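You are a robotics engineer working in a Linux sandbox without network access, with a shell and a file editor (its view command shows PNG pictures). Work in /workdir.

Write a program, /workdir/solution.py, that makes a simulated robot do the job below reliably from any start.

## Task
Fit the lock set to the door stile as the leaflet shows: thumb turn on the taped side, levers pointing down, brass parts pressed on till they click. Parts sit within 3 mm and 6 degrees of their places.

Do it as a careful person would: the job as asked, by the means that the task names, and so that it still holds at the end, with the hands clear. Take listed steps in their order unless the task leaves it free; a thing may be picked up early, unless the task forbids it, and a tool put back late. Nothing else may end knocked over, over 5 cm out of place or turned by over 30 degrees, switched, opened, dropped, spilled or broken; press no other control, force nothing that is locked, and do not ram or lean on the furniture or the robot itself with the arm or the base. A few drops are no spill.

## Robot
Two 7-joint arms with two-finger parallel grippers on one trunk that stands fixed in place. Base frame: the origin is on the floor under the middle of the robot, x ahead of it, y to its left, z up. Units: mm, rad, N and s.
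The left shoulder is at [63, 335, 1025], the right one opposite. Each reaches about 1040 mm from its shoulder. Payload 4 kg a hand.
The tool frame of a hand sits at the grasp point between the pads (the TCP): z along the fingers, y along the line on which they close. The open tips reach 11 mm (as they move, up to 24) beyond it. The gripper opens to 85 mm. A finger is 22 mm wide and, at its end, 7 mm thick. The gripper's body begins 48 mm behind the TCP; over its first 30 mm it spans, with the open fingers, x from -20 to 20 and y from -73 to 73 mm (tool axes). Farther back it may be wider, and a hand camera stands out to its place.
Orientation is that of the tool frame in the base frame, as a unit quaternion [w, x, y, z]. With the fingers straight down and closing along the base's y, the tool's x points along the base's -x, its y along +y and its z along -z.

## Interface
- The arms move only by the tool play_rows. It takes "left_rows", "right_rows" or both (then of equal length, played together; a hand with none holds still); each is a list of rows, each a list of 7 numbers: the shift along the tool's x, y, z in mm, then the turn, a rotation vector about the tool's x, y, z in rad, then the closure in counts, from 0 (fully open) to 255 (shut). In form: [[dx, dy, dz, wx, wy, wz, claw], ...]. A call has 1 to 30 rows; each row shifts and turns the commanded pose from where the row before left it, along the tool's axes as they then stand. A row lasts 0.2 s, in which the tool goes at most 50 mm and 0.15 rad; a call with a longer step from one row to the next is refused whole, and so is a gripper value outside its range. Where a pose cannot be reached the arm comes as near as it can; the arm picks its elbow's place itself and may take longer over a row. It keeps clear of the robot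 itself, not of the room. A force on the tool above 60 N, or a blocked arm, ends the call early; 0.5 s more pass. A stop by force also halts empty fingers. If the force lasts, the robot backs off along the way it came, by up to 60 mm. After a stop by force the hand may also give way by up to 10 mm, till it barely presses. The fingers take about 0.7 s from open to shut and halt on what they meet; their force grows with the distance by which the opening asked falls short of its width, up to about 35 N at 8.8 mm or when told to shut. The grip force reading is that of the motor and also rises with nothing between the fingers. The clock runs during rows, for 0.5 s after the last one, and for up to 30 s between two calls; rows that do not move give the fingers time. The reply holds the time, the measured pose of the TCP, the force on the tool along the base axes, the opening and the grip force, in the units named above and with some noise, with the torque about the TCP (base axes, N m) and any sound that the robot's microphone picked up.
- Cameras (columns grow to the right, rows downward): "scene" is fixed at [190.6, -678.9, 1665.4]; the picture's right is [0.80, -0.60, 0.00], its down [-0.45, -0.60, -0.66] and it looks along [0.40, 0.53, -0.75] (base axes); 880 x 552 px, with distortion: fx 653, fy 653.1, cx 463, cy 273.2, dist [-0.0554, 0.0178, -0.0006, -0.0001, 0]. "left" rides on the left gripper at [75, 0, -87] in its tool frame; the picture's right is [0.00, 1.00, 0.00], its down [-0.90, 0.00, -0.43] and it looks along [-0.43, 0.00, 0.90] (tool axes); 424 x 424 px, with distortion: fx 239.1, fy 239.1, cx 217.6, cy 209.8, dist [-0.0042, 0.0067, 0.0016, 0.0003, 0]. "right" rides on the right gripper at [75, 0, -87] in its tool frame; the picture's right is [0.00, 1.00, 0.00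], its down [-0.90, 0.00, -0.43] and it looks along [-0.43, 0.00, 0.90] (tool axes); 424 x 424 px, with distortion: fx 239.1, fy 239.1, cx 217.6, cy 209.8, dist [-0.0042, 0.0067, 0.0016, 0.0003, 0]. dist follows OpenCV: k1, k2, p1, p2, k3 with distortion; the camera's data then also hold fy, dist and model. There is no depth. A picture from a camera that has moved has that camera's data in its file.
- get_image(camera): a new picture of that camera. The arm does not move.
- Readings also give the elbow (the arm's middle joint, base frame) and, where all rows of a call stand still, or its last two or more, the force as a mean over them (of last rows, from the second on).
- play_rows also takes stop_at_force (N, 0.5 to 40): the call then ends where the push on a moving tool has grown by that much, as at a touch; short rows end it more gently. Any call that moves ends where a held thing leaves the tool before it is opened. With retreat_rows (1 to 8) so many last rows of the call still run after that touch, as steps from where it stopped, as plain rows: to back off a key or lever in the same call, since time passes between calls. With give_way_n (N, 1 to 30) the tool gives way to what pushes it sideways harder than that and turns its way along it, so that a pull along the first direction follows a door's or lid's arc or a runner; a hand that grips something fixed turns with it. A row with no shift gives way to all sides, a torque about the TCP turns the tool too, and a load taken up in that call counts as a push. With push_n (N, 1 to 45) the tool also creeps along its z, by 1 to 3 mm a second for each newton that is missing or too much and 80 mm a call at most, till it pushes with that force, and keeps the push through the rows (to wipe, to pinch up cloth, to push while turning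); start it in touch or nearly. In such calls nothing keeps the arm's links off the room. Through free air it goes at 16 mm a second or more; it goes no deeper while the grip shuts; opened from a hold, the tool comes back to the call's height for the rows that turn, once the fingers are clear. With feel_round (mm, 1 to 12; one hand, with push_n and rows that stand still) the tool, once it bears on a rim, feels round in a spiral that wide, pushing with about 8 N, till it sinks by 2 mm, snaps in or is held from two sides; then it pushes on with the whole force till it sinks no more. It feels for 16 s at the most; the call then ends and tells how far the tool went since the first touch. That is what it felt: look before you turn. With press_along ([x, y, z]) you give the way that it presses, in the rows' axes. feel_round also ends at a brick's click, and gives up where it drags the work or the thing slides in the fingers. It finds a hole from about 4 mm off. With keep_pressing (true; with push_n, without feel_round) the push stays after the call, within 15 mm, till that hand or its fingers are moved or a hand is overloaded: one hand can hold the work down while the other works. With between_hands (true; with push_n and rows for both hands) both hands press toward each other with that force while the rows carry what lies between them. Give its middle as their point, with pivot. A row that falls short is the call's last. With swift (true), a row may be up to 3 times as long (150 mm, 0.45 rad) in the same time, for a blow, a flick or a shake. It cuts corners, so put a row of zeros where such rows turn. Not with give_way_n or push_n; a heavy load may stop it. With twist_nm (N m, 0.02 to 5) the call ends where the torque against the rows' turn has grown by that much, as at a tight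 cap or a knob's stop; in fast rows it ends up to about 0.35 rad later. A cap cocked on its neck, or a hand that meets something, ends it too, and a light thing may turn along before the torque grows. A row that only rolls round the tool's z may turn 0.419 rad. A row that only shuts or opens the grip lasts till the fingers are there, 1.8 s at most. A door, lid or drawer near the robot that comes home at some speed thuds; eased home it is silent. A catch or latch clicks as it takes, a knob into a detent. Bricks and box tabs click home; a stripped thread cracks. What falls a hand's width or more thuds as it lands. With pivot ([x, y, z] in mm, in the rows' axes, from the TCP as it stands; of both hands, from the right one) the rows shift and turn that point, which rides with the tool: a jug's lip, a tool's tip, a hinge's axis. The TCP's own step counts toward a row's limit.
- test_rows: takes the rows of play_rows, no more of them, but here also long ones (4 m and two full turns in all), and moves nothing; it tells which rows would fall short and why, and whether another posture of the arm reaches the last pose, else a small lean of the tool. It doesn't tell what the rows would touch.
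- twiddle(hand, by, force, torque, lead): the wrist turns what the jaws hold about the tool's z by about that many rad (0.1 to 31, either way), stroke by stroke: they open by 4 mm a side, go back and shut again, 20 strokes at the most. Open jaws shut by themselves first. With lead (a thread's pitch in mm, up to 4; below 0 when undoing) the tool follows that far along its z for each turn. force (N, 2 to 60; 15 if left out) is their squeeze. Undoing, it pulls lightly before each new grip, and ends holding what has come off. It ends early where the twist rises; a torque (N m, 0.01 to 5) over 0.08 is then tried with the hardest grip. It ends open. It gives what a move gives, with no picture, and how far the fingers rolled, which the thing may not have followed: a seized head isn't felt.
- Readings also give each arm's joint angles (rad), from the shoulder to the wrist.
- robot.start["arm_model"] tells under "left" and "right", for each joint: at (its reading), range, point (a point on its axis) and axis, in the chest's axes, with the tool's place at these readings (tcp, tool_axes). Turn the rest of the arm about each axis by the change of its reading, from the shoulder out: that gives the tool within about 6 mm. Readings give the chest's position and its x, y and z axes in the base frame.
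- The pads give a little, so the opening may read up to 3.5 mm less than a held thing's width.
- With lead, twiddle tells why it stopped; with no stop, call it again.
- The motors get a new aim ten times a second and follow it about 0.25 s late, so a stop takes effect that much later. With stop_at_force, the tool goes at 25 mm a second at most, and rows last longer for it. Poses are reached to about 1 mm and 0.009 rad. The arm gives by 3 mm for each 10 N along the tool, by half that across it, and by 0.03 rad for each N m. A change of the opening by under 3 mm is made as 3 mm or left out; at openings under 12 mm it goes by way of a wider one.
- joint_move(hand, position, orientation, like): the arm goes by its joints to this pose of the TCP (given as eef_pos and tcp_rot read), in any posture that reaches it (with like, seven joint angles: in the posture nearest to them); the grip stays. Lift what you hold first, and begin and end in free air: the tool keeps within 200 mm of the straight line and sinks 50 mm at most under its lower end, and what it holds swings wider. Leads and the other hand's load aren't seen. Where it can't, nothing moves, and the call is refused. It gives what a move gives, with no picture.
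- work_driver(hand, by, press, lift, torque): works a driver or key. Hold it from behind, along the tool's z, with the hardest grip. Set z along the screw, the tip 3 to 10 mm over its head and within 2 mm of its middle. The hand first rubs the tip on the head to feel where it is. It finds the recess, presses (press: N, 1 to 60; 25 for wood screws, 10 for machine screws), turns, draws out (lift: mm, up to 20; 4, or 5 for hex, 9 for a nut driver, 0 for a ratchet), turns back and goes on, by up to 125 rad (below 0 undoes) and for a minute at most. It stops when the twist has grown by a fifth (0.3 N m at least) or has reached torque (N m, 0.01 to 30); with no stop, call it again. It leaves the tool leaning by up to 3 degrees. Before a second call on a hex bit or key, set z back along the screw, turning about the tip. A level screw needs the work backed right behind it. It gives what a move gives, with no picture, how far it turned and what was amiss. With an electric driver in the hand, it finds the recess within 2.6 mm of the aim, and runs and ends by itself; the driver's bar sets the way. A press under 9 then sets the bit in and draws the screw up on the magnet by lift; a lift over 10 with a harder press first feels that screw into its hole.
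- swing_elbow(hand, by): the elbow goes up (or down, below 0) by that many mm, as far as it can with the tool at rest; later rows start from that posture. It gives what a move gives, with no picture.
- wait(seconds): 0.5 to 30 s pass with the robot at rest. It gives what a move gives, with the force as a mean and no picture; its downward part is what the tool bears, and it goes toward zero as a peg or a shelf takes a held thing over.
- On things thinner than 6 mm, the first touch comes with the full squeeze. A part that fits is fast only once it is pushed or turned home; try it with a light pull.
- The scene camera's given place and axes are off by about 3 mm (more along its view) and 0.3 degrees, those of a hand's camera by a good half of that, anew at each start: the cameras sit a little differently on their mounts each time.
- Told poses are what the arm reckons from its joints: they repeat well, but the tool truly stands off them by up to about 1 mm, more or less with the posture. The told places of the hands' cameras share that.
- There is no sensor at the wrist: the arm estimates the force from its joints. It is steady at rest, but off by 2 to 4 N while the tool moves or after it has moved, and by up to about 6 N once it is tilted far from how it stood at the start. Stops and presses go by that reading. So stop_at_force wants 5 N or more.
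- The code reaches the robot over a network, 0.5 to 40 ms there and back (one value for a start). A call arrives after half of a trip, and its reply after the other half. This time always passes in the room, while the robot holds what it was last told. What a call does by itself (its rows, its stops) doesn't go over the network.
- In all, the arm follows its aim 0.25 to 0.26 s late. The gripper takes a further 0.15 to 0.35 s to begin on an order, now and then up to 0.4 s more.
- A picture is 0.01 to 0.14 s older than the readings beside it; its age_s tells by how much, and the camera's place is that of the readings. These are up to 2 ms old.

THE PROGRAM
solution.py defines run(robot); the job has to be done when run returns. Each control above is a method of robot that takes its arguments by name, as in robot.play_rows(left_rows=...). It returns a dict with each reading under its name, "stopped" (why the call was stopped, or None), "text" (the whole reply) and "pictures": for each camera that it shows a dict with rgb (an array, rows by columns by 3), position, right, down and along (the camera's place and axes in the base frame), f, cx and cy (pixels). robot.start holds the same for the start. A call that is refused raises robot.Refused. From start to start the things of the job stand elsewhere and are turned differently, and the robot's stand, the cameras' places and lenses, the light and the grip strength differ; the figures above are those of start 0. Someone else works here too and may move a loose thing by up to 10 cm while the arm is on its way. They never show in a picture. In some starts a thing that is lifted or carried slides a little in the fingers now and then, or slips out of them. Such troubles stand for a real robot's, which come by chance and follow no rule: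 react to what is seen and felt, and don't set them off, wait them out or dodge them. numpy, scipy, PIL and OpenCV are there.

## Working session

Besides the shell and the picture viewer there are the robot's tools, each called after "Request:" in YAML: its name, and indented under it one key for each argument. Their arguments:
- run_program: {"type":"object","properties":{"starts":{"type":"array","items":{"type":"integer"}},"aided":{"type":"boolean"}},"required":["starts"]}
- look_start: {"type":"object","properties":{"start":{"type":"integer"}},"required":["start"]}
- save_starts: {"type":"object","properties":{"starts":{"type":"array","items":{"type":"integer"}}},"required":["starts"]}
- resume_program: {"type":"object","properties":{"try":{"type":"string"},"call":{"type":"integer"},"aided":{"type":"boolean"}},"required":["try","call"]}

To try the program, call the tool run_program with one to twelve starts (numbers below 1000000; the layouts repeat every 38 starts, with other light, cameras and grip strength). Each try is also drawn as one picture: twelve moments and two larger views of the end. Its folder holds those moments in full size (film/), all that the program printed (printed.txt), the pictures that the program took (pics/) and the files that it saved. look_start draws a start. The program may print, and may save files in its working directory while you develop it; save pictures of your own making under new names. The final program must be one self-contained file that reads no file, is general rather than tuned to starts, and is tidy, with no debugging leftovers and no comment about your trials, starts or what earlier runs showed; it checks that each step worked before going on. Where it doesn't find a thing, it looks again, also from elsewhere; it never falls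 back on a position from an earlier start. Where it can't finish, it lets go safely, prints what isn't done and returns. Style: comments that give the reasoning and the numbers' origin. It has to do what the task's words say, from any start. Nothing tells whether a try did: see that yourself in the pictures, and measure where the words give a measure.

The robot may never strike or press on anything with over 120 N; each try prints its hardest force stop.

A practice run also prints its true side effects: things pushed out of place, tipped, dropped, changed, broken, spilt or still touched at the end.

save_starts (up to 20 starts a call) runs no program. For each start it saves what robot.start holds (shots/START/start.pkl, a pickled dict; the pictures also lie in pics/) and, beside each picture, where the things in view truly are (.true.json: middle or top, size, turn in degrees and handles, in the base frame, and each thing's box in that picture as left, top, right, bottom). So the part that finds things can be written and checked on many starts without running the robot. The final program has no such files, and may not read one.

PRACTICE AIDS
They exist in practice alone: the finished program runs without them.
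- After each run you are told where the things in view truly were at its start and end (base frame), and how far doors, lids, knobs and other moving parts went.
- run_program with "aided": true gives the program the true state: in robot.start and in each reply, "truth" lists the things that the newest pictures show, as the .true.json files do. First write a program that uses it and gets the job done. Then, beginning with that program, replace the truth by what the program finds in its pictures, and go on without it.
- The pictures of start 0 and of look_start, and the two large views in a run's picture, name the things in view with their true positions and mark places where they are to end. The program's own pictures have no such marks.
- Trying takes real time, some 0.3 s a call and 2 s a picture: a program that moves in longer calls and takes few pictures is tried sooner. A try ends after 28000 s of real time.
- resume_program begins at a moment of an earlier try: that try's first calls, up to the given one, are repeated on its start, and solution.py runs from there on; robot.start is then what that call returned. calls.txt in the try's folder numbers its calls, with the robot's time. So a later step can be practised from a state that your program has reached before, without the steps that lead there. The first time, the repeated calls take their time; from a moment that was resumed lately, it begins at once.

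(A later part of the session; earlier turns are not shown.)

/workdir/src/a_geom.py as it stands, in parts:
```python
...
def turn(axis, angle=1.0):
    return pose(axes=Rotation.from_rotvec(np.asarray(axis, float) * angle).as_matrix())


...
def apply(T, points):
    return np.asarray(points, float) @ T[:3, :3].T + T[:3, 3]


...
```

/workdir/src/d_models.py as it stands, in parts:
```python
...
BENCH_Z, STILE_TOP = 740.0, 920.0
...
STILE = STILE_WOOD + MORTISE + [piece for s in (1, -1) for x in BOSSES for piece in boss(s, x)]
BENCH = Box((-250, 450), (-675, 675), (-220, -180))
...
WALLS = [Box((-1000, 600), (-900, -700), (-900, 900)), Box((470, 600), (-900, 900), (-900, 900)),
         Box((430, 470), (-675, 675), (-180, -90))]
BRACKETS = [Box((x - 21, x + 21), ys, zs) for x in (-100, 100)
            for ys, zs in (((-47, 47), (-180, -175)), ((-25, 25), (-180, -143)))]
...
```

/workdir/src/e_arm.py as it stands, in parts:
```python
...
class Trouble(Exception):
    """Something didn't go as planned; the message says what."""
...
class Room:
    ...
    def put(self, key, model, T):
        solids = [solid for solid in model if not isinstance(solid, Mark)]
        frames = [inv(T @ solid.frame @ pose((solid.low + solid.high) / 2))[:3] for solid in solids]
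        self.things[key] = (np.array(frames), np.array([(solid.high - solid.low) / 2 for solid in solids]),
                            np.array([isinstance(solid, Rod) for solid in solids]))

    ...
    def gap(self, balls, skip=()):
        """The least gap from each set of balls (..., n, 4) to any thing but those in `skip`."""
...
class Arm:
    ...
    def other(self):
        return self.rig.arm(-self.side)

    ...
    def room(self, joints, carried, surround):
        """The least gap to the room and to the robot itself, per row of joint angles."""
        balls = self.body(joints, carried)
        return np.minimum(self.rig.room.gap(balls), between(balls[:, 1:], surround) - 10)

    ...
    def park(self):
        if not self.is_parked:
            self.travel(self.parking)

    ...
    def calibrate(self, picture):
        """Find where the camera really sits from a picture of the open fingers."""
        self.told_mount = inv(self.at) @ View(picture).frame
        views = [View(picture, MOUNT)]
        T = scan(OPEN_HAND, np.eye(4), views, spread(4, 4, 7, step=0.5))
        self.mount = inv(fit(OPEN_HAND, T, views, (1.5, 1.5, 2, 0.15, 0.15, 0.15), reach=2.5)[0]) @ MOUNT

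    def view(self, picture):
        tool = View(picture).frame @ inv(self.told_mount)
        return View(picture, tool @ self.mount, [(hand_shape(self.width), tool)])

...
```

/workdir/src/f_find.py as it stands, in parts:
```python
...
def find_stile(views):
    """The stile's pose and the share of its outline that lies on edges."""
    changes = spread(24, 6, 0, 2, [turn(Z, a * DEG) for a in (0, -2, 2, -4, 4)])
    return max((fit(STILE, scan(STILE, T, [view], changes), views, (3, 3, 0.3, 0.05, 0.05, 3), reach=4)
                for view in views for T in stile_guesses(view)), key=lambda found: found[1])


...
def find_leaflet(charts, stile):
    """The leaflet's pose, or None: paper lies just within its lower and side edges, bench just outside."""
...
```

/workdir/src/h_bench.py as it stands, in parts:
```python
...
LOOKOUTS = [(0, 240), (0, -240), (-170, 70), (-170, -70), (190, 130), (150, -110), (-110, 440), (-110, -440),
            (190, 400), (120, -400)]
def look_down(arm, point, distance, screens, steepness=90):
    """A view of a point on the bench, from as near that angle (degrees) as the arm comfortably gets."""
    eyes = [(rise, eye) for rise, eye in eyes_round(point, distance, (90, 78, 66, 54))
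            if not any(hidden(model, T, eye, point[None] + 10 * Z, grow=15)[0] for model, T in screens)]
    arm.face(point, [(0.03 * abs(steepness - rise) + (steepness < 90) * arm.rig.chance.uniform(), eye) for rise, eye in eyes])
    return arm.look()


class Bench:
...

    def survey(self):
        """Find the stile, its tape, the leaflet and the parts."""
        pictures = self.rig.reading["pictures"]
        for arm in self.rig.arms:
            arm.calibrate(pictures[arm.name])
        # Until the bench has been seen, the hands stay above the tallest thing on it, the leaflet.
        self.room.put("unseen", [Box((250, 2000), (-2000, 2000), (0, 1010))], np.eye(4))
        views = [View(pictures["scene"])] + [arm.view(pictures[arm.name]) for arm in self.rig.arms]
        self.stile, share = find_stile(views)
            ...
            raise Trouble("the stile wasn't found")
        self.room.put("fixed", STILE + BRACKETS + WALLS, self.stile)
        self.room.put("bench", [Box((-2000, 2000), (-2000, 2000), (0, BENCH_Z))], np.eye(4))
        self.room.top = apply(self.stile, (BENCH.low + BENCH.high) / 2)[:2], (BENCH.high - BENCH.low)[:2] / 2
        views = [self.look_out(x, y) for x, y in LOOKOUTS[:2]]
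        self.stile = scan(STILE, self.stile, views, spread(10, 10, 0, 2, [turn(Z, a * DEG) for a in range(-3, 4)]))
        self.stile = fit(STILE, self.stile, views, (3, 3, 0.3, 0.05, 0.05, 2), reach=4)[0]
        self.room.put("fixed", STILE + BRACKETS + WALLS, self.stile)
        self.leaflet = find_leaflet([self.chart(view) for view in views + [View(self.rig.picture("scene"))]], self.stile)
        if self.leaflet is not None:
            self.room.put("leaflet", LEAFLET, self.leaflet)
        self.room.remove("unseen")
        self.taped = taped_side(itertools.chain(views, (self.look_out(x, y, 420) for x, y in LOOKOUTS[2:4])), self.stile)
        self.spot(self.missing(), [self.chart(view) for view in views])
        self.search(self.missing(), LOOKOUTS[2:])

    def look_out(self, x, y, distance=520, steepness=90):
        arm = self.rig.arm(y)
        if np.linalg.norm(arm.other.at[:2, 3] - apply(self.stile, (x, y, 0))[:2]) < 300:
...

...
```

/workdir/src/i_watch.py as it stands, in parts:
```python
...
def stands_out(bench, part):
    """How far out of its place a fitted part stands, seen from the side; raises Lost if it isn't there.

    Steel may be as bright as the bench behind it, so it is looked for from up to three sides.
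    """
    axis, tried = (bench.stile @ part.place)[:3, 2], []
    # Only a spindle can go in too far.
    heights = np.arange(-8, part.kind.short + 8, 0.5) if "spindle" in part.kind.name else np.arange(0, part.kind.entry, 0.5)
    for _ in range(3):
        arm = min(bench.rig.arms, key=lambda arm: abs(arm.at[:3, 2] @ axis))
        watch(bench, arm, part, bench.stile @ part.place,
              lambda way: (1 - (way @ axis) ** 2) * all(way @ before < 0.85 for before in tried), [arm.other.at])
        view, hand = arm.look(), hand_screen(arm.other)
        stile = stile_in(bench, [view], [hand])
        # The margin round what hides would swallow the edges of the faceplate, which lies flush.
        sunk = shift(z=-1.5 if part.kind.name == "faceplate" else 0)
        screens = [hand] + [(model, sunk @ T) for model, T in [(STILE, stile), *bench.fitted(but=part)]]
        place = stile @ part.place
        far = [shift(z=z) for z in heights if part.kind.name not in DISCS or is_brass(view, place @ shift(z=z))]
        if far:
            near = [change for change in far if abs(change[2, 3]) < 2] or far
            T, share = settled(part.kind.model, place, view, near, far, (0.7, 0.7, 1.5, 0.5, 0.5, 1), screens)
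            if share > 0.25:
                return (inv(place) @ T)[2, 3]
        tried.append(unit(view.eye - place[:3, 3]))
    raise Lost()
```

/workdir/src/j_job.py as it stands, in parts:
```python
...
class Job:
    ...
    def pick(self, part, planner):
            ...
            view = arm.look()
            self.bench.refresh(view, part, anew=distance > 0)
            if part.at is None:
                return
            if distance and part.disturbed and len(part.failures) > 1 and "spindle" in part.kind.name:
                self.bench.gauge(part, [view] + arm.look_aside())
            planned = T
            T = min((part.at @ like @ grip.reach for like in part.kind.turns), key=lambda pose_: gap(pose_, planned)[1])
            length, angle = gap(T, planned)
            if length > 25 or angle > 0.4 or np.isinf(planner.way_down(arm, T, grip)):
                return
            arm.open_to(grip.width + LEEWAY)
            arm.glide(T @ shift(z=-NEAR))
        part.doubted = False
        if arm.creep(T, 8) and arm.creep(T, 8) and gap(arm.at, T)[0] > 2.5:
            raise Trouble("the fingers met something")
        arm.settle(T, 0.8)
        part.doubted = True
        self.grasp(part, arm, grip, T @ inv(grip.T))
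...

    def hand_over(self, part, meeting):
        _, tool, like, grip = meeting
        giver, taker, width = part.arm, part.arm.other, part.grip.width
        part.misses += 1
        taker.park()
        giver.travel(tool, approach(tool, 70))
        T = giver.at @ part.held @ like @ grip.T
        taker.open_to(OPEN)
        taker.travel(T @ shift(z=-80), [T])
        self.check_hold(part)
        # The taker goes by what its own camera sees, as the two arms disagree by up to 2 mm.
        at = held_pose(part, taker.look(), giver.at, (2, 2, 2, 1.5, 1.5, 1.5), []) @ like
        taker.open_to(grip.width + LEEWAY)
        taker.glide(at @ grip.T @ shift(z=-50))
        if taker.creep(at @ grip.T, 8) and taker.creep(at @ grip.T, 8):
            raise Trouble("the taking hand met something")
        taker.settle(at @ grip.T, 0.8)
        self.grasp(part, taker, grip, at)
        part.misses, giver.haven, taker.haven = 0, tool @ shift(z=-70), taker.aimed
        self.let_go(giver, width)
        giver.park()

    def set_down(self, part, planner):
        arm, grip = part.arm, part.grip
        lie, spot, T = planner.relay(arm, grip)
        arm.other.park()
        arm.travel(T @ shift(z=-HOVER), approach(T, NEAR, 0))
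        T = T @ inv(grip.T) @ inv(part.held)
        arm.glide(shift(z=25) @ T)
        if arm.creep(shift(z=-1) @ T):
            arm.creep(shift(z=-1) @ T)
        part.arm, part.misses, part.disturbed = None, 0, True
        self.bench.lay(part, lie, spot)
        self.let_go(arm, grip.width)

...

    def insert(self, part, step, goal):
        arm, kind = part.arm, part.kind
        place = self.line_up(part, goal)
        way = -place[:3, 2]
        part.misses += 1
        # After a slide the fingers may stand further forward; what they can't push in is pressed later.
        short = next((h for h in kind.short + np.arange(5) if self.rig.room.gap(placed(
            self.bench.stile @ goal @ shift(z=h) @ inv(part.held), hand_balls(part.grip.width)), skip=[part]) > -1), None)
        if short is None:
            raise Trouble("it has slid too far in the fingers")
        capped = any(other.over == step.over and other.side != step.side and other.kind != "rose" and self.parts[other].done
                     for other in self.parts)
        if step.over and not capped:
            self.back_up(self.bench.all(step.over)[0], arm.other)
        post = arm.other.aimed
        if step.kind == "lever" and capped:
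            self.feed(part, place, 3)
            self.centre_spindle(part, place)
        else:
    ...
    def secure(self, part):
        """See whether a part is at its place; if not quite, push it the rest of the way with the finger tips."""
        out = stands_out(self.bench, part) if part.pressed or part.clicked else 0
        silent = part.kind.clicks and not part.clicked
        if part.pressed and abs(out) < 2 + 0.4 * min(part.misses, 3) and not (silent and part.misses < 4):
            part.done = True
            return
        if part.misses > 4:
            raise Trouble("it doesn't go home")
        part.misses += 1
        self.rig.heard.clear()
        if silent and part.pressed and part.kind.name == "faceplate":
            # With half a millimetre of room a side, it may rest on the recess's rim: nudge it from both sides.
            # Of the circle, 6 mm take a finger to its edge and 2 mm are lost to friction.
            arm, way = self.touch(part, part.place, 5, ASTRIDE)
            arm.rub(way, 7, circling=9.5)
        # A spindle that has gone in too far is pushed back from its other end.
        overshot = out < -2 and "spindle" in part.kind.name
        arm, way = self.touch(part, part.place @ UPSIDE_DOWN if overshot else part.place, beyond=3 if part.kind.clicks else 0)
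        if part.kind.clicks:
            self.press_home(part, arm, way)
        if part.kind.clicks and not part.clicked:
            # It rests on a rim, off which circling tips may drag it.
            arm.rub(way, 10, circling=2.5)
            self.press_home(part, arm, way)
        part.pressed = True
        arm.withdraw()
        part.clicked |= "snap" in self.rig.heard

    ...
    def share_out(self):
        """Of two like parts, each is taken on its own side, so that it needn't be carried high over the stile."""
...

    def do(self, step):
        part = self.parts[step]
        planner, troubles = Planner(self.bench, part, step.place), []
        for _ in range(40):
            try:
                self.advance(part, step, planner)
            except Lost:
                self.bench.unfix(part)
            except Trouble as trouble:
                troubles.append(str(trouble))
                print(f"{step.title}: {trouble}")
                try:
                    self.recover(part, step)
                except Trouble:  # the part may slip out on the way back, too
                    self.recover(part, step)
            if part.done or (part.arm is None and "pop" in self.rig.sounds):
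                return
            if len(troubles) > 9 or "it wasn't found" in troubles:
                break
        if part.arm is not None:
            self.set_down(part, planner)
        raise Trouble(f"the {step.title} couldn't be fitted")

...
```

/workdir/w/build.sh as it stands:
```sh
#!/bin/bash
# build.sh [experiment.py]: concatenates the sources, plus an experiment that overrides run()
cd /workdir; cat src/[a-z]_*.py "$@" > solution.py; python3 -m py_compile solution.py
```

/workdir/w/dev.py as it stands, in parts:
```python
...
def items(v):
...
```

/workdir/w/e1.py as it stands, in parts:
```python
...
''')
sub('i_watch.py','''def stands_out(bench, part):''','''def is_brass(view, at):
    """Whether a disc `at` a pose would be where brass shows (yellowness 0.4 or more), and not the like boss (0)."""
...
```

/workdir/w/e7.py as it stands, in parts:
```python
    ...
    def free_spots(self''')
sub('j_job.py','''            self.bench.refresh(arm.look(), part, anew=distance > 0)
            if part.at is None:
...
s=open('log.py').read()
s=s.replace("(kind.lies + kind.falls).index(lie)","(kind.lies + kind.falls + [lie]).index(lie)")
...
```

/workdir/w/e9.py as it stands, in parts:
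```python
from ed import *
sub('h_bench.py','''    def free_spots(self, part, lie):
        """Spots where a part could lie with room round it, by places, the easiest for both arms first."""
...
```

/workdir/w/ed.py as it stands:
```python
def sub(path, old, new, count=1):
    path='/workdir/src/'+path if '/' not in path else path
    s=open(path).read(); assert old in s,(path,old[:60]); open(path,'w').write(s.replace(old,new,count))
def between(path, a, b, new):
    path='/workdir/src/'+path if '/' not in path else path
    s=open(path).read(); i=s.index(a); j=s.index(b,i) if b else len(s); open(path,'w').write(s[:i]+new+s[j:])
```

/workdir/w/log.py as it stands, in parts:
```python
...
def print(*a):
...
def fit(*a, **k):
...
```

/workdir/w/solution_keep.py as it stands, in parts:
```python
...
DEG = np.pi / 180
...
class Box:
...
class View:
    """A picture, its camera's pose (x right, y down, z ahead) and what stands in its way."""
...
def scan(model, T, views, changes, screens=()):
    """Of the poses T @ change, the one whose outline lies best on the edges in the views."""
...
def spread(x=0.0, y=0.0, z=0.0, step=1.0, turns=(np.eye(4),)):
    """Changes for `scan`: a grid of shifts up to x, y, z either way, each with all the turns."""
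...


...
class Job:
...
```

```bash
cd /workdir/w && python - <<'EOF'
from ed import *
between('h_bench.py', '    def survey(self):', '        self.leaflet = find_leaflet(', '''    def locate_stile(self, views):
        """Find the stile roughly in the first views, and then exactly in two close ones, which are returned.

        The right pose has over a third of its outline on edges from afar, and over half from near.
        """
        self.stile, share = find_stile(views)
        for arm in self.rig.arms * 2:
            if share > 0.33:
                self.room.put("fixed", STILE + BRACKETS + WALLS, self.stile)
                views = [self.look_out(x, y) for x, y in LOOKOUTS[:2]]
                near = scan(STILE, self.stile, views, spread(16, 16, 0, 2, [turn(Z, a * DEG) for a in range(-3, 4)]))
                self.stile, share = fit(STILE, near, views, (3, 3, 0.3, 0.05, 0.05, 2), reach=4)
                if share > 0.45:
                    return views
            # From above, this arm's half of the space before the robot.
            arm.other.park()
            self.stile, share = find_stile([look_down(arm, np.array([580, 100 * arm.side - 80, BENCH_Z]), 520, [])])
        raise Trouble("the stile wasn't found")

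    def survey(self):
        """Find the stile, its tape, the leaflet and the parts."""
        pictures = self.rig.reading["pictures"]
        for arm in self.rig.arms:
            arm.calibrate(pictures[arm.name])
        # Until the bench has been seen, the hands stay above the tallest thing on it, the leaflet.
        self.room.put("unseen", [Box((250, 2000), (-2000, 2000), (0, 1010))], np.eye(4))
        self.room.put("bench", [Box((-2000, 2000), (-2000, 2000), (0, BENCH_Z))], np.eye(4))
        views = self.locate_stile([View(pictures["scene"])] + [arm.view(pictures[arm.name]) for arm in self.rig.arms])
        self.room.put("fixed", STILE + BRACKETS + WALLS, self.stile)
        self.room.top = apply(self.stile, (BENCH.low + BENCH.high) / 2)[:2], (BENCH.high - BENCH.low)[:2] / 2
''')
sub('j_job.py', '''            length, angle = gap(T, planned)
            if length > 25''', '''            length, angle = gap(T, planned)
            # Moved by more than a small correction, it may need another grip or arm.
            if length > 25''')
sub('j_job.py', '''    def hand_over(self, part, meeting):
''', '''    def hand_over(self, part, meeting):
        """Pass a part to the other hand; the giver lets go only once the taker's opening shows a hold."""
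''')
sub('j_job.py', '''    def set_down(self, part, planner):
''', '''    def set_down(self, part, planner):
        """Lay a held part on the bench, to take it again another way."""
''')
sub('j_job.py', '''    def insert(self, part, step, goal):
''', '''    def insert(self, part, step, goal):
        """Bring a held part to its place and let go of it there."""
''')
sub('j_job.py', '''        capped = any(other.over''', '''        # A spindle needs no backing once the part on its far end is on; a rose leaves that end open.
        capped = any(other.over''')
sub('j_job.py', '''        if part.pressed and abs(out) < 2 + 0.4''', '''        # The task allows 3 mm, and the view is good to 1 mm; one that doesn't yield to more pushes is home.
        if part.pressed and abs(out) < 2 + 0.4''')
sub('j_job.py', '''    def do(self, step):
''', '''    def do(self, step):
        """Work at a step till it is done; ten troubles, or a part that is nowhere to be seen, end the job."""
''')
sub('i_watch.py', '''            if share > 0.25:
''', '''            if share > 0.25:  # of its outline on edges; grain and the things behind give about 0.1
''')
EOF
sed -n '/def locate_stile/,/def look_out/p' ../src/h_bench.py; grep -n "" ../runs/050_start526/log.txt | head -12 | cut -c1-200
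```

```text
    def locate_stile(self, views):
        """Find the stile roughly in the first views, and then exactly in two close ones, which are returned.

        The right pose has over a third of its outline on edges from afar, and over half from near.
        """
        self.stile, share = find_stile(views)
        for arm in self.rig.arms * 2:
            if share > 0.33:
                self.room.put("fixed", STILE + BRACKETS + WALLS, self.stile)
                views = [self.look_out(x, y) for x, y in LOOKOUTS[:2]]
                near = scan(STILE, self.stile, views, spread(16, 16, 0, 2, [turn(Z, a * DEG) for a in range(-3, 4)]))
                self.stile, share = fit(STILE, near, views, (3, 3, 0.3, 0.05, 0.05, 2), reach=4)
                if share > 0.45:
                    return views
            # From above, this arm's half of the space before the robot.
            arm.other.park()
            self.stile, share = find_stile([look_down(arm, np.array([580, 100 * arm.side - 80, BENCH_Z]), 520, [])])
        raise Trouble("the stile wasn't found")

    def survey(self):
        """Find the stile, its tape, the leaflet and the parts."""
        pictures = self.rig.reading["pictures"]
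        for arm in self.rig.arms:
            arm.calibrate(pictures[arm.name])
        # Until the bench has been seen, the hands stay above the tallest thing on it, the leaflet.
        self.room.put("unseen", [Box((250, 2000), (-2000, 2000), (0, 1010))], np.eye(4))
        self.room.put("bench", [Box((-2000, 2000), (-2000, 2000), (0, BENCH_Z))], np.eye(4))
        views = self.locate_stile([View(pictures["scene"])] + [arm.view(pictures[arm.name]) for arm in self.rig.arms])
        self.room.put("fixed", STILE + BRACKETS + WALLS, self.stile)
        self.room.top = apply(self.stile, (BENCH.low + BENCH.high) / 2)[:2], (BENCH.high - BENCH.low)[:2] / 2
        self.leaflet = find_leaflet([self.chart(view) for view in views + [View(self.rig.picture("scene"))]], self.stile)
        if self.leaflet is not None:
            self.room.put("leaflet", LEAFLET, self.leaflet)
        self.room.remove("unseen")
        self.taped = taped_side(itertools.chain(views, (self.look_out(x, y, 420) for x, y in LOOKOUTS[2:4])), self.stile)
        self.spot(self.missing(), [self.chart(view) for view in views])
        self.search(self.missing(), LOOKOUTS[2:])

    def look_out(self, x, y, distance=520, steepness=90):
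1:   1     8  travel -> left [ 581.   67. 1155.] q[ 0.2  0.7 -0.5  0.7  0.   1.7  1. ]
2:   4    15  travel -> left [ 380.  390. 1150.] q[-1.4  0.2 -1.5  1.5  0.2  1.6  2.5]
3:   5    22  travel -> left [ 587.  324. 1155.] q[-0.7  0.6 -1.1  1.1  0.4  1.5  0.5]
4:   8    28  travel -> right [ 588. -225. 1155.] q[ 0.1  0.4  0.   1.1 -0.2  1.5  0.7]
5:  11    29  sight lock 0 [684.1 410.4] 0.40
6:  11    29  sight lock 0 [684.  410.3] 0.39
7:  11    29  sight lock 0 [684.  410.3] 0.39
8:  11    29  sight lock 0 [651.1 397.4] 0.20
9:  11    29  sight lock 0 [ 661.2 -372.3] 0.36
10:  11    29  sight lock 0 [ 661.2 -372.3] 0.36
11:  11    29  sight lock 0 [ 661.2 -372.3] 0.36
12:  11    29  sight long spindle 0 [743.5 437. ] 0.37
```

```bash
cd /workdir/w && python - <<'EOF'
from ed import *
sub('h_bench.py', '''            # From above, this arm's half of the space before the robot.
            arm.other.park()
            self.stile, share = find_stile([look_down(arm, np.array([580, 100 * arm.side - 80, BENCH_Z]), 520, [])])
''', '''            # Look again, straight down on this arm's half of the space before the robot.
            self.stile, share = find_stile([look_down(arm, np.array([580, 100 * arm.side - 80, BENCH_Z]), 520, [])])
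            arm.park()
''')
EOF
cat > sv.py <<'EOF'

def _run(robot):
    job = Job(robot); job.bench.survey(); job.share_out(); print(job.bench.stile[:3, 3], job.bench.taped, [s.title for s, p in job.parts.items() if p.at is None])
EOF
./build.sh w/log.py w/sv.py
```

```text
(no output)
```

Request:
run_program:
  starts: [526,551]
  aided: true

```text
start 526: the program ran to its end; ended at 30 s after 11 calls; force stops 0; side effects: none; picture: runs/058_start526/film.png
truly, at the start (base frame, mm): mortise lock middle [683.0, 410.0, 799.0], turned -69.0 degrees; long spindle middle [614.0, -368.0, 764.0], turned -111.0 degrees; short spindle middle [558.0, -347.0, 763.0], turned -111.0 degrees; lock faceplate middle [670.0, -389.0, 761.0], turned -21.0 degrees; lever rose middle [459.0, 324.0, 745.0], turned 8.0 degrees; lever rose middle [796.0, 188.0, 745.0], turned -81.0 degrees; red indicator middle [572.0, 155.0, 750.0], turned -60.0 degrees; thumb turn middle [758.0, -90.0, 758.0], turned -12.0 degrees; door lever middle [583.0, 255.0, 749.0], turned -179.0 degrees; door lever middle [610.0, -85.0, 749.0], turned 157.0 degrees
truly, at the end (base frame, mm): mortise lock middle [683.0, 410.0, 799.0], turned -69.0 degrees; long spindle middle [614.0, -368.0, 764.0], turned -111.0 degrees; short spindle middle [558.0, -347.0, 763.0], turned -111.0 degrees; lock faceplate middle [670.0, -389.0, 761.0], turned -21.0 degrees; lever rose middle [459.0, 324.0, 745.0], turned 8.0 degrees; lever rose middle [796.0, 188.0, 745.0], turned -81.0 degrees; red indicator middle [572.0, 155.0, 750.0], turned -60.0 degrees; thumb turn middle [758.0, -90.0, 758.0], turned -12.0 degrees; door lever middle [583.0, 255.0, 749.0], turned -179.0 degrees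; door lever middle [610.0, -85.0, 749.0], turned 157.0 degrees; lock holder middle [683.0, 410.0, 760.0], turned -69.0 degrees; parts rest middle [619.0, -370.0, 750.0], turned -111.0 degrees
[11] [620.6  51.2 921.1] -1 []
time 29.3 calls 11 cpu 17

start 551: the program ran to its end; ended at 72 s after 27 calls; force stops 0; side effects: none; picture: runs/058_start551/film.png
truly, at the start (base frame, mm): mortise lock middle [454.0, 435.0, 799.0], turned -63.0 degrees; long spindle middle [390.0, -321.0, 764.0], turned -81.0 degrees; short spindle middle [331.0, -331.0, 763.0], turned -81.0 degrees; lock faceplate middle [450.0, -312.0, 761.0], turned 9.0 degrees; lever rose middle [413.0, 188.0, 745.0], turned 113.0 degrees; lever rose middle [550.0, 111.0, 745.0], turned 1.0 degrees; red indicator middle [359.0, 37.0, 750.0], turned 34.0 degrees; thumb turn middle [440.0, -152.0, 758.0], turned 169.0 degrees; door lever middle [532.0, 192.0, 749.0], turned -177.0 degrees; door lever middle [567.0, -81.0, 749.0], turned 178.0 degrees
truly, at the end (base frame, mm): mortise lock middle [454.0, 435.0, 799.0], turned -63.0 degrees; long spindle middle [390.0, -321.0, 764.0], turned -81.0 degrees; short spindle middle [331.0, -331.0, 763.0], turned -81.0 degrees; lock faceplate middle [450.0, -312.0, 761.0], turned 9.0 degrees; lever rose middle [413.0, 188.0, 745.0], turned 113.0 degrees; lever rose middle [550.0, 111.0, 745.0], turned 1.0 degrees; red indicator middle [359.0, 37.0, 750.0], turned 34.0 degrees; thumb turn middle [440.0, -152.0, 758.0], turned 169.0 degrees; door lever middle [532.0, 192.0, 749.0], turned -177.0 degrees; door lever middle [567.0, -81.0, 749.0], turned 178.0 degrees; lock holder middle [454.0, 435.0, 760.0], turned -63.0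 degrees; parts rest middle [395.0, -321.0, 750.0], turned -81.0 degrees
[27] [519.9  48.6 920.3] -1 []
time 72.4 calls 27 cpu 24
```

```bash
cd /workdir && w/build.sh && cp solution.py w/solution_059.py && wc -l solution.py && grep -c "open(\|truth\|pickle" solution.py
```

```text
2396 solution.py
0
```

Request:
run_program:
  starts: [568,569,570,571,572,574,575,576,577,578,579,580]

```text
start 568: the program ran to its end; ended at 1176 s after 746 calls; force stops 1, the hardest at 60 N; side effects: none; picture: runs/059_start568/film.png
truly, at the start (base frame, mm): mortise lock middle [592.0, 442.0, 799.0], turned -79.0 degrees; long spindle middle [665.0, -258.0, 764.0], turned -58.0 degrees; short spindle middle [614.0, -290.0, 763.0], turned -58.0 degrees; lock faceplate middle [716.0, -227.0, 761.0], turned 32.0 degrees; lever rose middle [433.0, 103.0, 745.0], turned -156.0 degrees; lever rose middle [598.0, 178.0, 745.0], turned -42.0 degrees; red indicator middle [818.0, 299.0, 750.0], turned -62.0 degrees; thumb turn middle [437.0, -28.0, 758.0], turned 167.0 degrees; door lever middle [467.0, 303.0, 749.0], turned -165.0 degrees; door lever middle [546.0, -57.0, 749.0], turned -149.0 degrees
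truly, at the end (base frame, mm): mortise lock middle [620.0, 100.0, 887.0], turned -90.0 degrees; long spindle middle [581.0, 100.0, 863.0], turned 90.0 degrees; lock faceplate middle [620.0, 100.0, 919.0], turned -90.0 degrees; lever rose middle [581.0, 73.0, 863.0], turned 0.0 degrees; lever rose middle [581.0, 127.0, 863.0], turned -180.0 degrees; red indicator middle [659.0, 133.0, 863.0], turned 0.0 degrees; thumb turn middle [659.0, 59.0, 863.0], turned 177.0 degrees; door lever middle [580.0, 161.0, 818.0], turned -180.0 degrees; door lever middle [581.0, 39.0, 818.0], turned 178.0 degrees; lock holder middle [592.0, 442.0, 760.0], turned -79.0 degrees
The lock set is fitted.

start 569: the program ran to its end; ended at 1068 s after 679 calls; force stops 0; side effects: none; picture: runs/059_start569/film.png
truly, at the start (base frame, mm): mortise lock middle [715.0, 244.0, 799.0], turned -74.0 degrees; long spindle middle [632.0, -486.0, 764.0], turned -124.0 degrees; short spindle middle [583.0, -452.0, 763.0], turned -124.0 degrees; lock faceplate middle [682.0, -520.0, 761.0], turned -34.0 degrees; lever rose middle [566.0, -197.0, 745.0], turned -154.0 degrees; lever rose middle [470.0, -337.0, 745.0], turned 51.0 degrees; red indicator middle [538.0, 256.0, 750.0], turned 88.0 degrees; thumb turn middle [425.0, -522.0, 758.0], turned -31.0 degrees; door lever middle [500.0, 126.0, 749.0], turned 165.0 degrees; door lever middle [641.0, -305.0, 749.0], turned 145.0 degrees
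truly, at the end (base frame, mm): mortise lock middle [620.0, -99.0, 887.0], turned -90.0 degrees; lock faceplate middle [620.0, -99.0, 919.0], turned -90.0 degrees; lever rose middle [581.0, -73.0, 863.0], turned -180.0 degrees; lever rose middle [581.0, -127.0, 863.0], turned -180.0 degrees; red indicator middle [659.0, -67.0, 863.0], turned 0.0 degrees; thumb turn middle [659.0, -140.0, 863.0], turned -177.0 degrees; door lever middle [581.0, -39.0, 818.0], turned -37.0 degrees; door lever middle [582.0, -160.0, 818.0], turned 1.0 degrees
The lock set is fitted.

start 570: the program ran to its end; ended at 1233 s after 759 calls; force stops 0; side effects: none; picture: runs/059_start570/film.png
truly, at the start (base frame, mm): mortise lock middle [538.0, 296.0, 799.0], turned -54.0 degrees; long spindle middle [635.0, -457.0, 764.0], turned -99.0 degrees; short spindle middle [576.0, -448.0, 763.0], turned -99.0 degrees; lock faceplate middle [694.0, -467.0, 761.0], turned -9.0 degrees; lever rose middle [681.0, -224.0, 745.0], turned -168.0 degrees; lever rose middle [693.0, -304.0, 745.0], turned -77.0 degrees; red indicator middle [774.0, 208.0, 750.0], turned -22.0 degrees; thumb turn middle [490.0, -188.0, 758.0], turned 99.0 degrees; door lever middle [712.0, 39.0, 749.0], turned 145.0 degrees; door lever middle [542.0, -317.0, 749.0], turned 162.0 degrees; lock holder middle [538.0, 296.0, 760.0], turned -54.0 degrees
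truly, at the end (base frame, mm): mortise lock middle [670.0, -100.0, 887.0], turned -90.0 degrees; lock faceplate middle [670.0, -100.0, 919.0], turned -90.0 degrees; lever rose middle [631.0, -73.0, 863.0], turned 0.0 degrees; lever rose middle [631.0, -127.0, 863.0], turned 0.0 degrees; red indicator middle [709.0, -67.0, 863.0], turned -180.0 degrees; thumb turn middle [709.0, -140.0, 863.0], turned 172.0 degrees; door lever middle [631.0, -39.0, 818.0], turned -179.0 degrees; door lever middle [632.0, -160.0, 818.0], turned 1.0 degrees; lock holder middle [538.0, 297.0, 760.0], turned -54.0 degrees
The lock set is fitted.

start 571: the program ran to its end; ended at 1286 s after 801 calls; force stops 0; side effects: none; picture: runs/059_start571/film.png
truly, at the start (base frame, mm): mortise lock middle [759.0, 331.0, 799.0], turned -72.0 degrees; long spindle middle [690.0, -265.0, 764.0], turned -94.0 degrees; short spindle middle [630.0, -261.0, 763.0], turned -94.0 degrees; lock faceplate middle [750.0, -269.0, 761.0], turned -4.0 degrees; lever rose middle [641.0, -58.0, 745.0], turned 177.0 degrees; lever rose middle [769.0, 165.0, 745.0], turned -150.0 degrees; red indicator middle [495.0, 409.0, 750.0], turned -170.0 degrees; thumb turn middle [546.0, -201.0, 758.0], turned 6.0 degrees; door lever middle [651.0, 198.0, 749.0], turned -143.0 degrees; door lever middle [534.0, -115.0, 749.0], turned -173.0 degrees
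truly, at the end (base frame, mm): mortise lock middle [670.0, 50.0, 887.0], turned -90.0 degrees; lock faceplate middle [670.0, 50.0, 919.0], turned -90.0 degrees; lever rose middle [631.0, 23.0, 863.0], turned 0.0 degrees; lever rose middle [631.0, 77.0, 863.0], turned 0.0 degrees; red indicator middle [709.0, 83.0, 863.0], turned -180.0 degrees; thumb turn middle [709.0, 10.0, 863.0], turned 3.0 degrees; door lever middle [631.0, 111.0, 818.0], turned -2.0 degrees; door lever middle [633.0, -10.0, 818.0], turned 0.0 degrees
thumb turn: it slipped out of the fingers
left lever: it slipped out of the fingers
The lock set is fitted.

start 572: the program ran to its end; ended at 1150 s after 744 calls; force stops 0; side effects: none; picture: runs/059_start572/film.png
truly, at the start (base frame, mm): mortise lock middle [733.0, 217.0, 799.0], turned -101.0 degrees; long spindle middle [504.0, -423.0, 764.0], turned -112.0 degrees; short spindle middle [448.0, -401.0, 763.0], turned -112.0 degrees; lock faceplate middle [560.0, -446.0, 761.0], turned -22.0 degrees; lever rose middle [586.0, 210.0, 745.0], turned 59.0 degrees; lever rose middle [640.0, -173.0, 745.0], turned -175.0 degrees; red indicator middle [474.0, 367.0, 750.0], turned -160.0 degrees; thumb turn middle [420.0, -286.0, 758.0], turned -97.0 degrees; door lever middle [586.0, 44.0, 749.0], turned 150.0 degrees; door lever middle [526.0, -187.0, 749.0], turned -147.0 degrees
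truly, at the end (base frame, mm): mortise lock middle [620.0, -50.0, 887.0], turned -90.0 degrees; lock faceplate middle [620.0, -50.0, 919.0], turned -90.0 degrees; lever rose middle [581.0, -23.0, 863.0], turned -180.0 degrees; lever rose middle [581.0, -77.0, 863.0], turned -180.0 degrees; red indicator middle [659.0, -17.0, 863.0], turned -180.0 degrees; thumb turn middle [659.0, -90.0, 863.0], turned 2.0 degrees; door lever middle [581.0, 11.0, 818.0], turned -178.0 degrees; door lever middle [581.0, -110.0, 818.0], turned 2.0 degrees; parts rest middle [509.0, -425.0, 750.0], turned -112.0 degrees
short spindle: it slipped out of the fingers
short spindle: it slipped out of the fingers
The lock set is fitted.

start 574: the program ran to its end; ended at 1127 s after 689 calls; force stops 0; side effects: none; picture: runs/059_start574/film.png
truly, at the start (base frame, mm): mortise lock middle [504.0, 247.0, 799.0], turned -79.0 degrees; long spindle middle [559.0, -449.0, 764.0], turned -57.0 degrees; short spindle middle [509.0, -482.0, 763.0], turned -57.0 degrees; lock faceplate middle [610.0, -417.0, 761.0], turned 33.0 degrees; lever rose middle [615.0, 420.0, 745.0], turned -151.0 degrees; lever rose middle [618.0, -146.0, 745.0], turned 68.0 degrees; red indicator middle [637.0, 44.0, 750.0], turned 107.0 degrees; thumb turn middle [411.0, -336.0, 758.0], turned -20.0 degrees; door lever middle [494.0, 118.0, 749.0], turned -155.0 degrees; door lever middle [484.0, -161.0, 749.0], turned 171.0 degrees; lock holder middle [504.0, 247.0, 760.0], turned -79.0 degrees
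truly, at the end (base frame, mm): mortise lock middle [620.0, -50.0, 887.0], turned -90.0 degrees; long spindle middle [581.0, -50.0, 863.0], turned 90.0 degrees; lock faceplate middle [620.0, -50.0, 919.0], turned -90.0 degrees; lever rose middle [581.0, -23.0, 863.0], turned -180.0 degrees; lever rose middle [581.0, -77.0, 863.0], turned 0.0 degrees; red indicator middle [659.0, -17.0, 863.0], turned 0.0 degrees; thumb turn middle [659.0, -91.0, 863.0], turned -6.0 degrees; door lever middle [580.0, 11.0, 818.0], turned -179.0 degrees; door lever middle [581.0, -111.0, 818.0], turned 2.0 degrees; lock holder middle [504.0, 244.0, 760.0], turned -79.0 degrees; parts rest middle [563.0, -447.0, 750.0], turned -57.0 degrees
The lock set is fitted.

start 575: the program ran to its end; ended at 1151 s after 736 calls; force stops 0; side effects: none; picture: runs/059_start575/film.png
truly, at the start (base frame, mm): mortise lock middle [694.0, 382.0, 799.0], turned -57.0 degrees; long spindle middle [646.0, -396.0, 764.0], turned -109.0 degrees; short spindle middle [590.0, -376.0, 763.0], turned -109.0 degrees; lock faceplate middle [703.0, -416.0, 761.0], turned -19.0 degrees; lever rose middle [441.0, 56.0, 745.0], turned -131.0 degrees; lever rose middle [595.0, 84.0, 745.0], turned 12.0 degrees; red indicator middle [473.0, 189.0, 750.0], turned -153.0 degrees; thumb turn middle [806.0, -55.0, 758.0], turned -34.0 degrees; door lever middle [664.0, 214.0, 749.0], turned -147.0 degrees; door lever middle [630.0, -230.0, 749.0], turned 148.0 degrees
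truly, at the end (base frame, mm): mortise lock middle [620.0, 0.0, 887.0], turned -90.0 degrees; lock faceplate middle [620.0, 0.0, 919.0], turned -90.0 degrees; lever rose middle [581.0, -27.0, 863.0], turned 180.0 degrees; lever rose middle [581.0, 27.0, 863.0], turned 0.0 degrees; red indicator middle [659.0, 33.0, 863.0], turned -180.0 degrees; thumb turn middle [659.0, -41.0, 863.0], turned -145.0 degrees; door lever middle [581.0, 61.0, 818.0], turned -174.0 degrees; door lever middle [581.0, -61.0, 818.0], turned 1.0 degrees
The lock set is fitted.

start 576: the program ran to its end; ended at 1169 s after 715 calls; force stops 0; side effects: none; picture: runs/059_start576/film.png
truly, at the start (base frame, mm): mortise lock middle [690.0, 222.0, 799.0], turned -87.0 degrees; long spindle middle [598.0, -458.0, 764.0], turned -75.0 degrees; short spindle middle [540.0, -474.0, 763.0], turned -75.0 degrees; lock faceplate middle [655.0, -442.0, 761.0], turned 15.0 degrees; lever rose middle [899.0, 77.0, 745.0], turned 148.0 degrees; lever rose middle [798.0, -1.0, 745.0], turned -40.0 degrees; red indicator middle [480.0, -60.0, 750.0], turned -85.0 degrees; thumb turn middle [553.0, -199.0, 758.0], turned -45.0 degrees; door lever middle [602.0, 121.0, 749.0], turned 154.0 degrees; door lever middle [681.0, -195.0, 749.0], turned -167.0 degrees
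truly, at the end (base frame, mm): mortise lock middle [670.0, -100.0, 887.0], turned -90.0 degrees; long spindle middle [631.0, -100.0, 863.0], turned 90.0 degrees; lock faceplate middle [670.0, -100.0, 919.0], turned -90.0 degrees; lever rose middle [631.0, -73.0, 863.0], turned 180.0 degrees; lever rose middle [631.0, -127.0, 863.0], turned 0.0 degrees; red indicator middle [709.0, -67.0, 863.0], turned -180.0 degrees; thumb turn middle [709.0, -141.0, 863.0], turned -2.0 degrees; door lever middle [630.0, -39.0, 818.0], turned -180.0 degrees; door lever middle [631.0, -161.0, 818.0], turned 2.0 degrees
The lock set is fitted.

start 577: the program ran to its end; ended at 1297 s after 842 calls; force stops 0; side effects: none; picture: runs/059_start577/film.png
truly, at the start (base frame, mm): mortise lock middle [694.0, 394.0, 799.0], turned -120.0 degrees; long spindle middle [591.0, -377.0, 764.0], turned -109.0 degrees; short spindle middle [534.0, -358.0, 763.0], turned -109.0 degrees; lock faceplate middle [648.0, -396.0, 761.0], turned -19.0 degrees; lever rose middle [704.0, 252.0, 745.0], turned 88.0 degrees; lever rose middle [654.0, 120.0, 745.0], turned 3.0 degrees; red indicator middle [501.0, 136.0, 750.0], turned 98.0 degrees; thumb turn middle [446.0, -377.0, 758.0], turned 83.0 degrees; door lever middle [589.0, 243.0, 749.0], turned -171.0 degrees; door lever middle [608.0, -184.0, 749.0], turned 160.0 degrees; lock holder middle [694.0, 394.0, 760.0], turned -120.0 degrees
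truly, at the end (base frame, mm): mortise lock middle [620.0, 0.0, 887.0], turned -90.0 degrees; long spindle middle [581.0, 1.0, 863.0], turned 90.0 degrees; lock faceplate middle [620.0, 0.0, 919.0], turned -90.0 degrees; lever rose middle [581.0, 27.0, 863.0], turned -180.0 degrees; lever rose middle [581.0, -27.0, 863.0], turned 0.0 degrees; red indicator middle [659.0, 33.0, 863.0], turned 0.0 degrees; thumb turn middle [659.0, -41.0, 863.0], turned -18.0 degrees; door lever middle [581.0, 61.0, 818.0], turned -179.0 degrees; door lever middle [581.0, -61.0, 818.0], turned 177.0 degrees
The lock set is fitted.

start 578: the program ran to its end; ended at 1142 s after 779 calls; force stops 0; side effects: none; picture: runs/059_start578/film.png
truly, at the start (base frame, mm): mortise lock middle [676.0, 389.0, 799.0], turned -93.0 degrees; long spindle middle [709.0, -290.0, 764.0], turned -107.0 degrees; short spindle middle [652.0, -273.0, 763.0], turned -107.0 degrees; lock faceplate middle [767.0, -308.0, 761.0], turned -17.0 degrees; lever rose middle [468.0, 302.0, 745.0], turned 93.0 degrees; lever rose middle [471.0, -97.0, 745.0], turned -177.0 degrees; red indicator middle [566.0, 311.0, 750.0], turned -5.0 degrees; thumb turn middle [547.0, -228.0, 758.0], turned 13.0 degrees; door lever middle [530.0, 216.0, 749.0], turned 166.0 degrees; door lever middle [587.0, -53.0, 749.0], turned -158.0 degrees
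truly, at the end (base frame, mm): mortise lock middle [670.0, 50.0, 887.0], turned -90.0 degrees; lock faceplate middle [670.0, 50.0, 919.0], turned -90.0 degrees; lever rose middle [631.0, 77.0, 863.0], turned 0.0 degrees; lever rose middle [631.0, 23.0, 863.0], turned 0.0 degrees; red indicator middle [709.0, 83.0, 863.0], turned 1.0 degrees; thumb turn middle [709.0, 9.0, 863.0], turned -2.0 degrees; door lever middle [631.0, 111.0, 818.0], turned -1.0 degrees; door lever middle [631.0, -11.0, 818.0], turned 1.0 degrees
left rose: it slipped out of the fingers
The lock set is fitted.

start 579: the program ran to its end; ended at 1245 s after 777 calls; force stops 0; side effects: ls lever0 on the floor; picture: runs/059_start579/film.png
truly, at the start (base frame, mm): mortise lock middle [600.0, 284.0, 799.0], turned -91.0 degrees; long spindle middle [472.0, -418.0, 764.0], turned -90.0 degrees; short spindle middle [412.0, -418.0, 763.0], turned -90.0 degrees; lock faceplate middle [532.0, -419.0, 761.0], turned 0.0 degrees; lever rose middle [655.0, 16.0, 745.0], turned 68.0 degrees; lever rose middle [330.0, -435.0, 745.0], turned 133.0 degrees; red indicator middle [548.0, 122.0, 750.0], turned -114.0 degrees; thumb turn middle [559.0, -186.0, 758.0], turned -123.0 degrees; door lever middle [389.0, 120.0, 749.0], turned -151.0 degrees; door lever middle [385.0, -185.0, 749.0], turned 147.0 degrees; lock holder middle [600.0, 284.0, 760.0], turned -91.0 degrees
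truly, at the end (base frame, mm): mortise lock middle [520.0, -100.0, 887.0], turned -90.0 degrees; long spindle middle [481.0, -104.0, 863.0], turned 90.0 degrees; lock faceplate middle [520.0, -100.0, 919.0], turned -90.0 degrees; lever rose middle [481.0, -73.0, 863.0], turned -180.0 degrees; lever rose middle [481.0, -127.0, 863.0], turned 0.0 degrees; red indicator middle [559.0, -67.0, 863.0], turned -180.0 degrees; thumb turn middle [559.0, -140.0, 863.0], turned -158.0 degrees; door lever middle [431.0, -207.0, 9.0], turned -121.0 degrees; door lever middle [482.0, -160.0, 818.0], turned 1.0 degrees; parts rest middle [477.0, -418.0, 750.0], turned -90.0 degrees
right rose: it slipped out of the fingers
left lever: it slipped out of the fingers
left lever: no hand can get at it
left lever: no hand can get at it
left lever: no hand can get at it
left lever: no hand can get at it
left lever: no hand can get at it
left lever: no hand can get at it
left lever: no hand can get at it
left lever: no hand can get at it
left lever: no hand can get at it
Stopped: the left lever couldn't be fitted
Not done: left lever

start 580: the program ran to its end; ended at 1151 s after 744 calls; force stops 0; side effects: none; picture: runs/059_start580/film.png
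truly, at the start (base frame, mm): mortise lock middle [528.0, 301.0, 799.0], turned -93.0 degrees; long spindle middle [569.0, -318.0, 764.0], turned -89.0 degrees; short spindle middle [509.0, -319.0, 763.0], turned -89.0 degrees; lock faceplate middle [629.0, -316.0, 761.0], turned 1.0 degrees; lever rose middle [638.0, 91.0, 745.0], turned -56.0 degrees; lever rose middle [557.0, 98.0, 745.0], turned 78.0 degrees; red indicator middle [405.0, 204.0, 750.0], turned 166.0 degrees; thumb turn middle [395.0, -316.0, 758.0], turned -112.0 degrees; door lever middle [408.0, 116.0, 749.0], turned -169.0 degrees; door lever middle [457.0, -136.0, 749.0], turned 168.0 degrees; lock holder middle [528.0, 301.0, 760.0], turned -93.0 degrees
truly, at the end (base frame, mm): mortise lock middle [570.0, 0.0, 887.0], turned -90.0 degrees; long spindle middle [531.0, -2.0, 863.0], turned 90.0 degrees; lock faceplate middle [570.0, 0.0, 919.0], turned -90.0 degrees; lever rose middle [531.0, -27.0, 863.0], turned 0.0 degrees; lever rose middle [531.0, 27.0, 863.0], turned -180.0 degrees; red indicator middle [609.0, 33.0, 863.0], turned -180.0 degrees; thumb turn middle [609.0, -40.0, 863.0], turned 5.0 degrees; door lever middle [530.0, 61.0, 818.0], turned -180.0 degrees; door lever middle [531.0, -60.0, 818.0], turned 176.0 degrees; lock holder middle [528.0, 301.0, 760.0], turned -93.0 degrees
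The lock set is fitted.
```

```bash
cd /workdir && ls runs/059_start579 | head; tail -n 5 runs/059_start579/calls.txt; cat runs/059_start579/printed.txt | head -5; ls runs/059_start579/pics | tail -n 30 | tr '\n' ' '; grep -v "play_rows$\|joint_move$\|get_image$" runs/059_start568/calls.txt | head; cat runs/059_start568/printed.txt
```

```text
calls.txt
film
film.png
pics
printed.txt
solution.py
771 1231.0 s get_image
772 1237.0 s joint_move
773 1237.9 s play_rows
774 1237.9 s get_image
775 1244.6 s joint_move
right rose: it slipped out of the fingers
left lever: it slipped out of the fingers
left lever: no hand can get at it
left lever: no hand can get at it
left lever: no hand can get at it
692_right.json 692_right.png 706_right.json 706_right.png 715_right.json 715_right.png 717_left.json 717_left.png 720_right.json 720_right.png 722_left.json 722_left.png 727_left.json 727_left.png 767_left.json 767_left.png 773_right.json 773_right.png 777_right.json 777_right.png 795_left.json 795_left.png 823_left.json 823_left.png 826_left.json 826_left.png 829_left.json 829_left.png 832_left.json 832_left.png The lock set is fitted.
```

View /workdir/runs/059_start579/film.png

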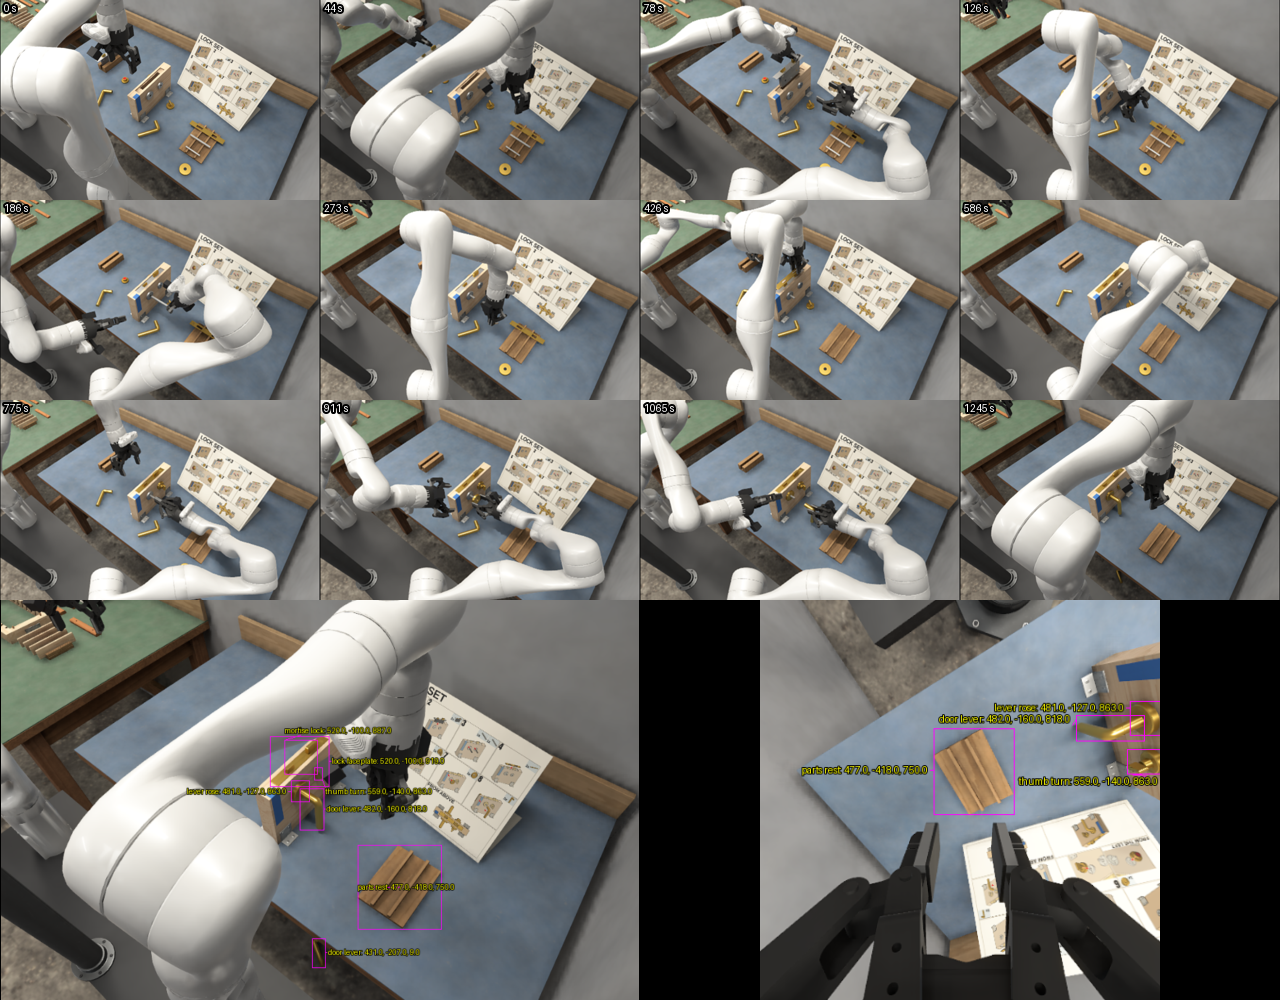

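```bash
cd /workdir && w/build.sh w/log.py
```

```text
(no output)
```

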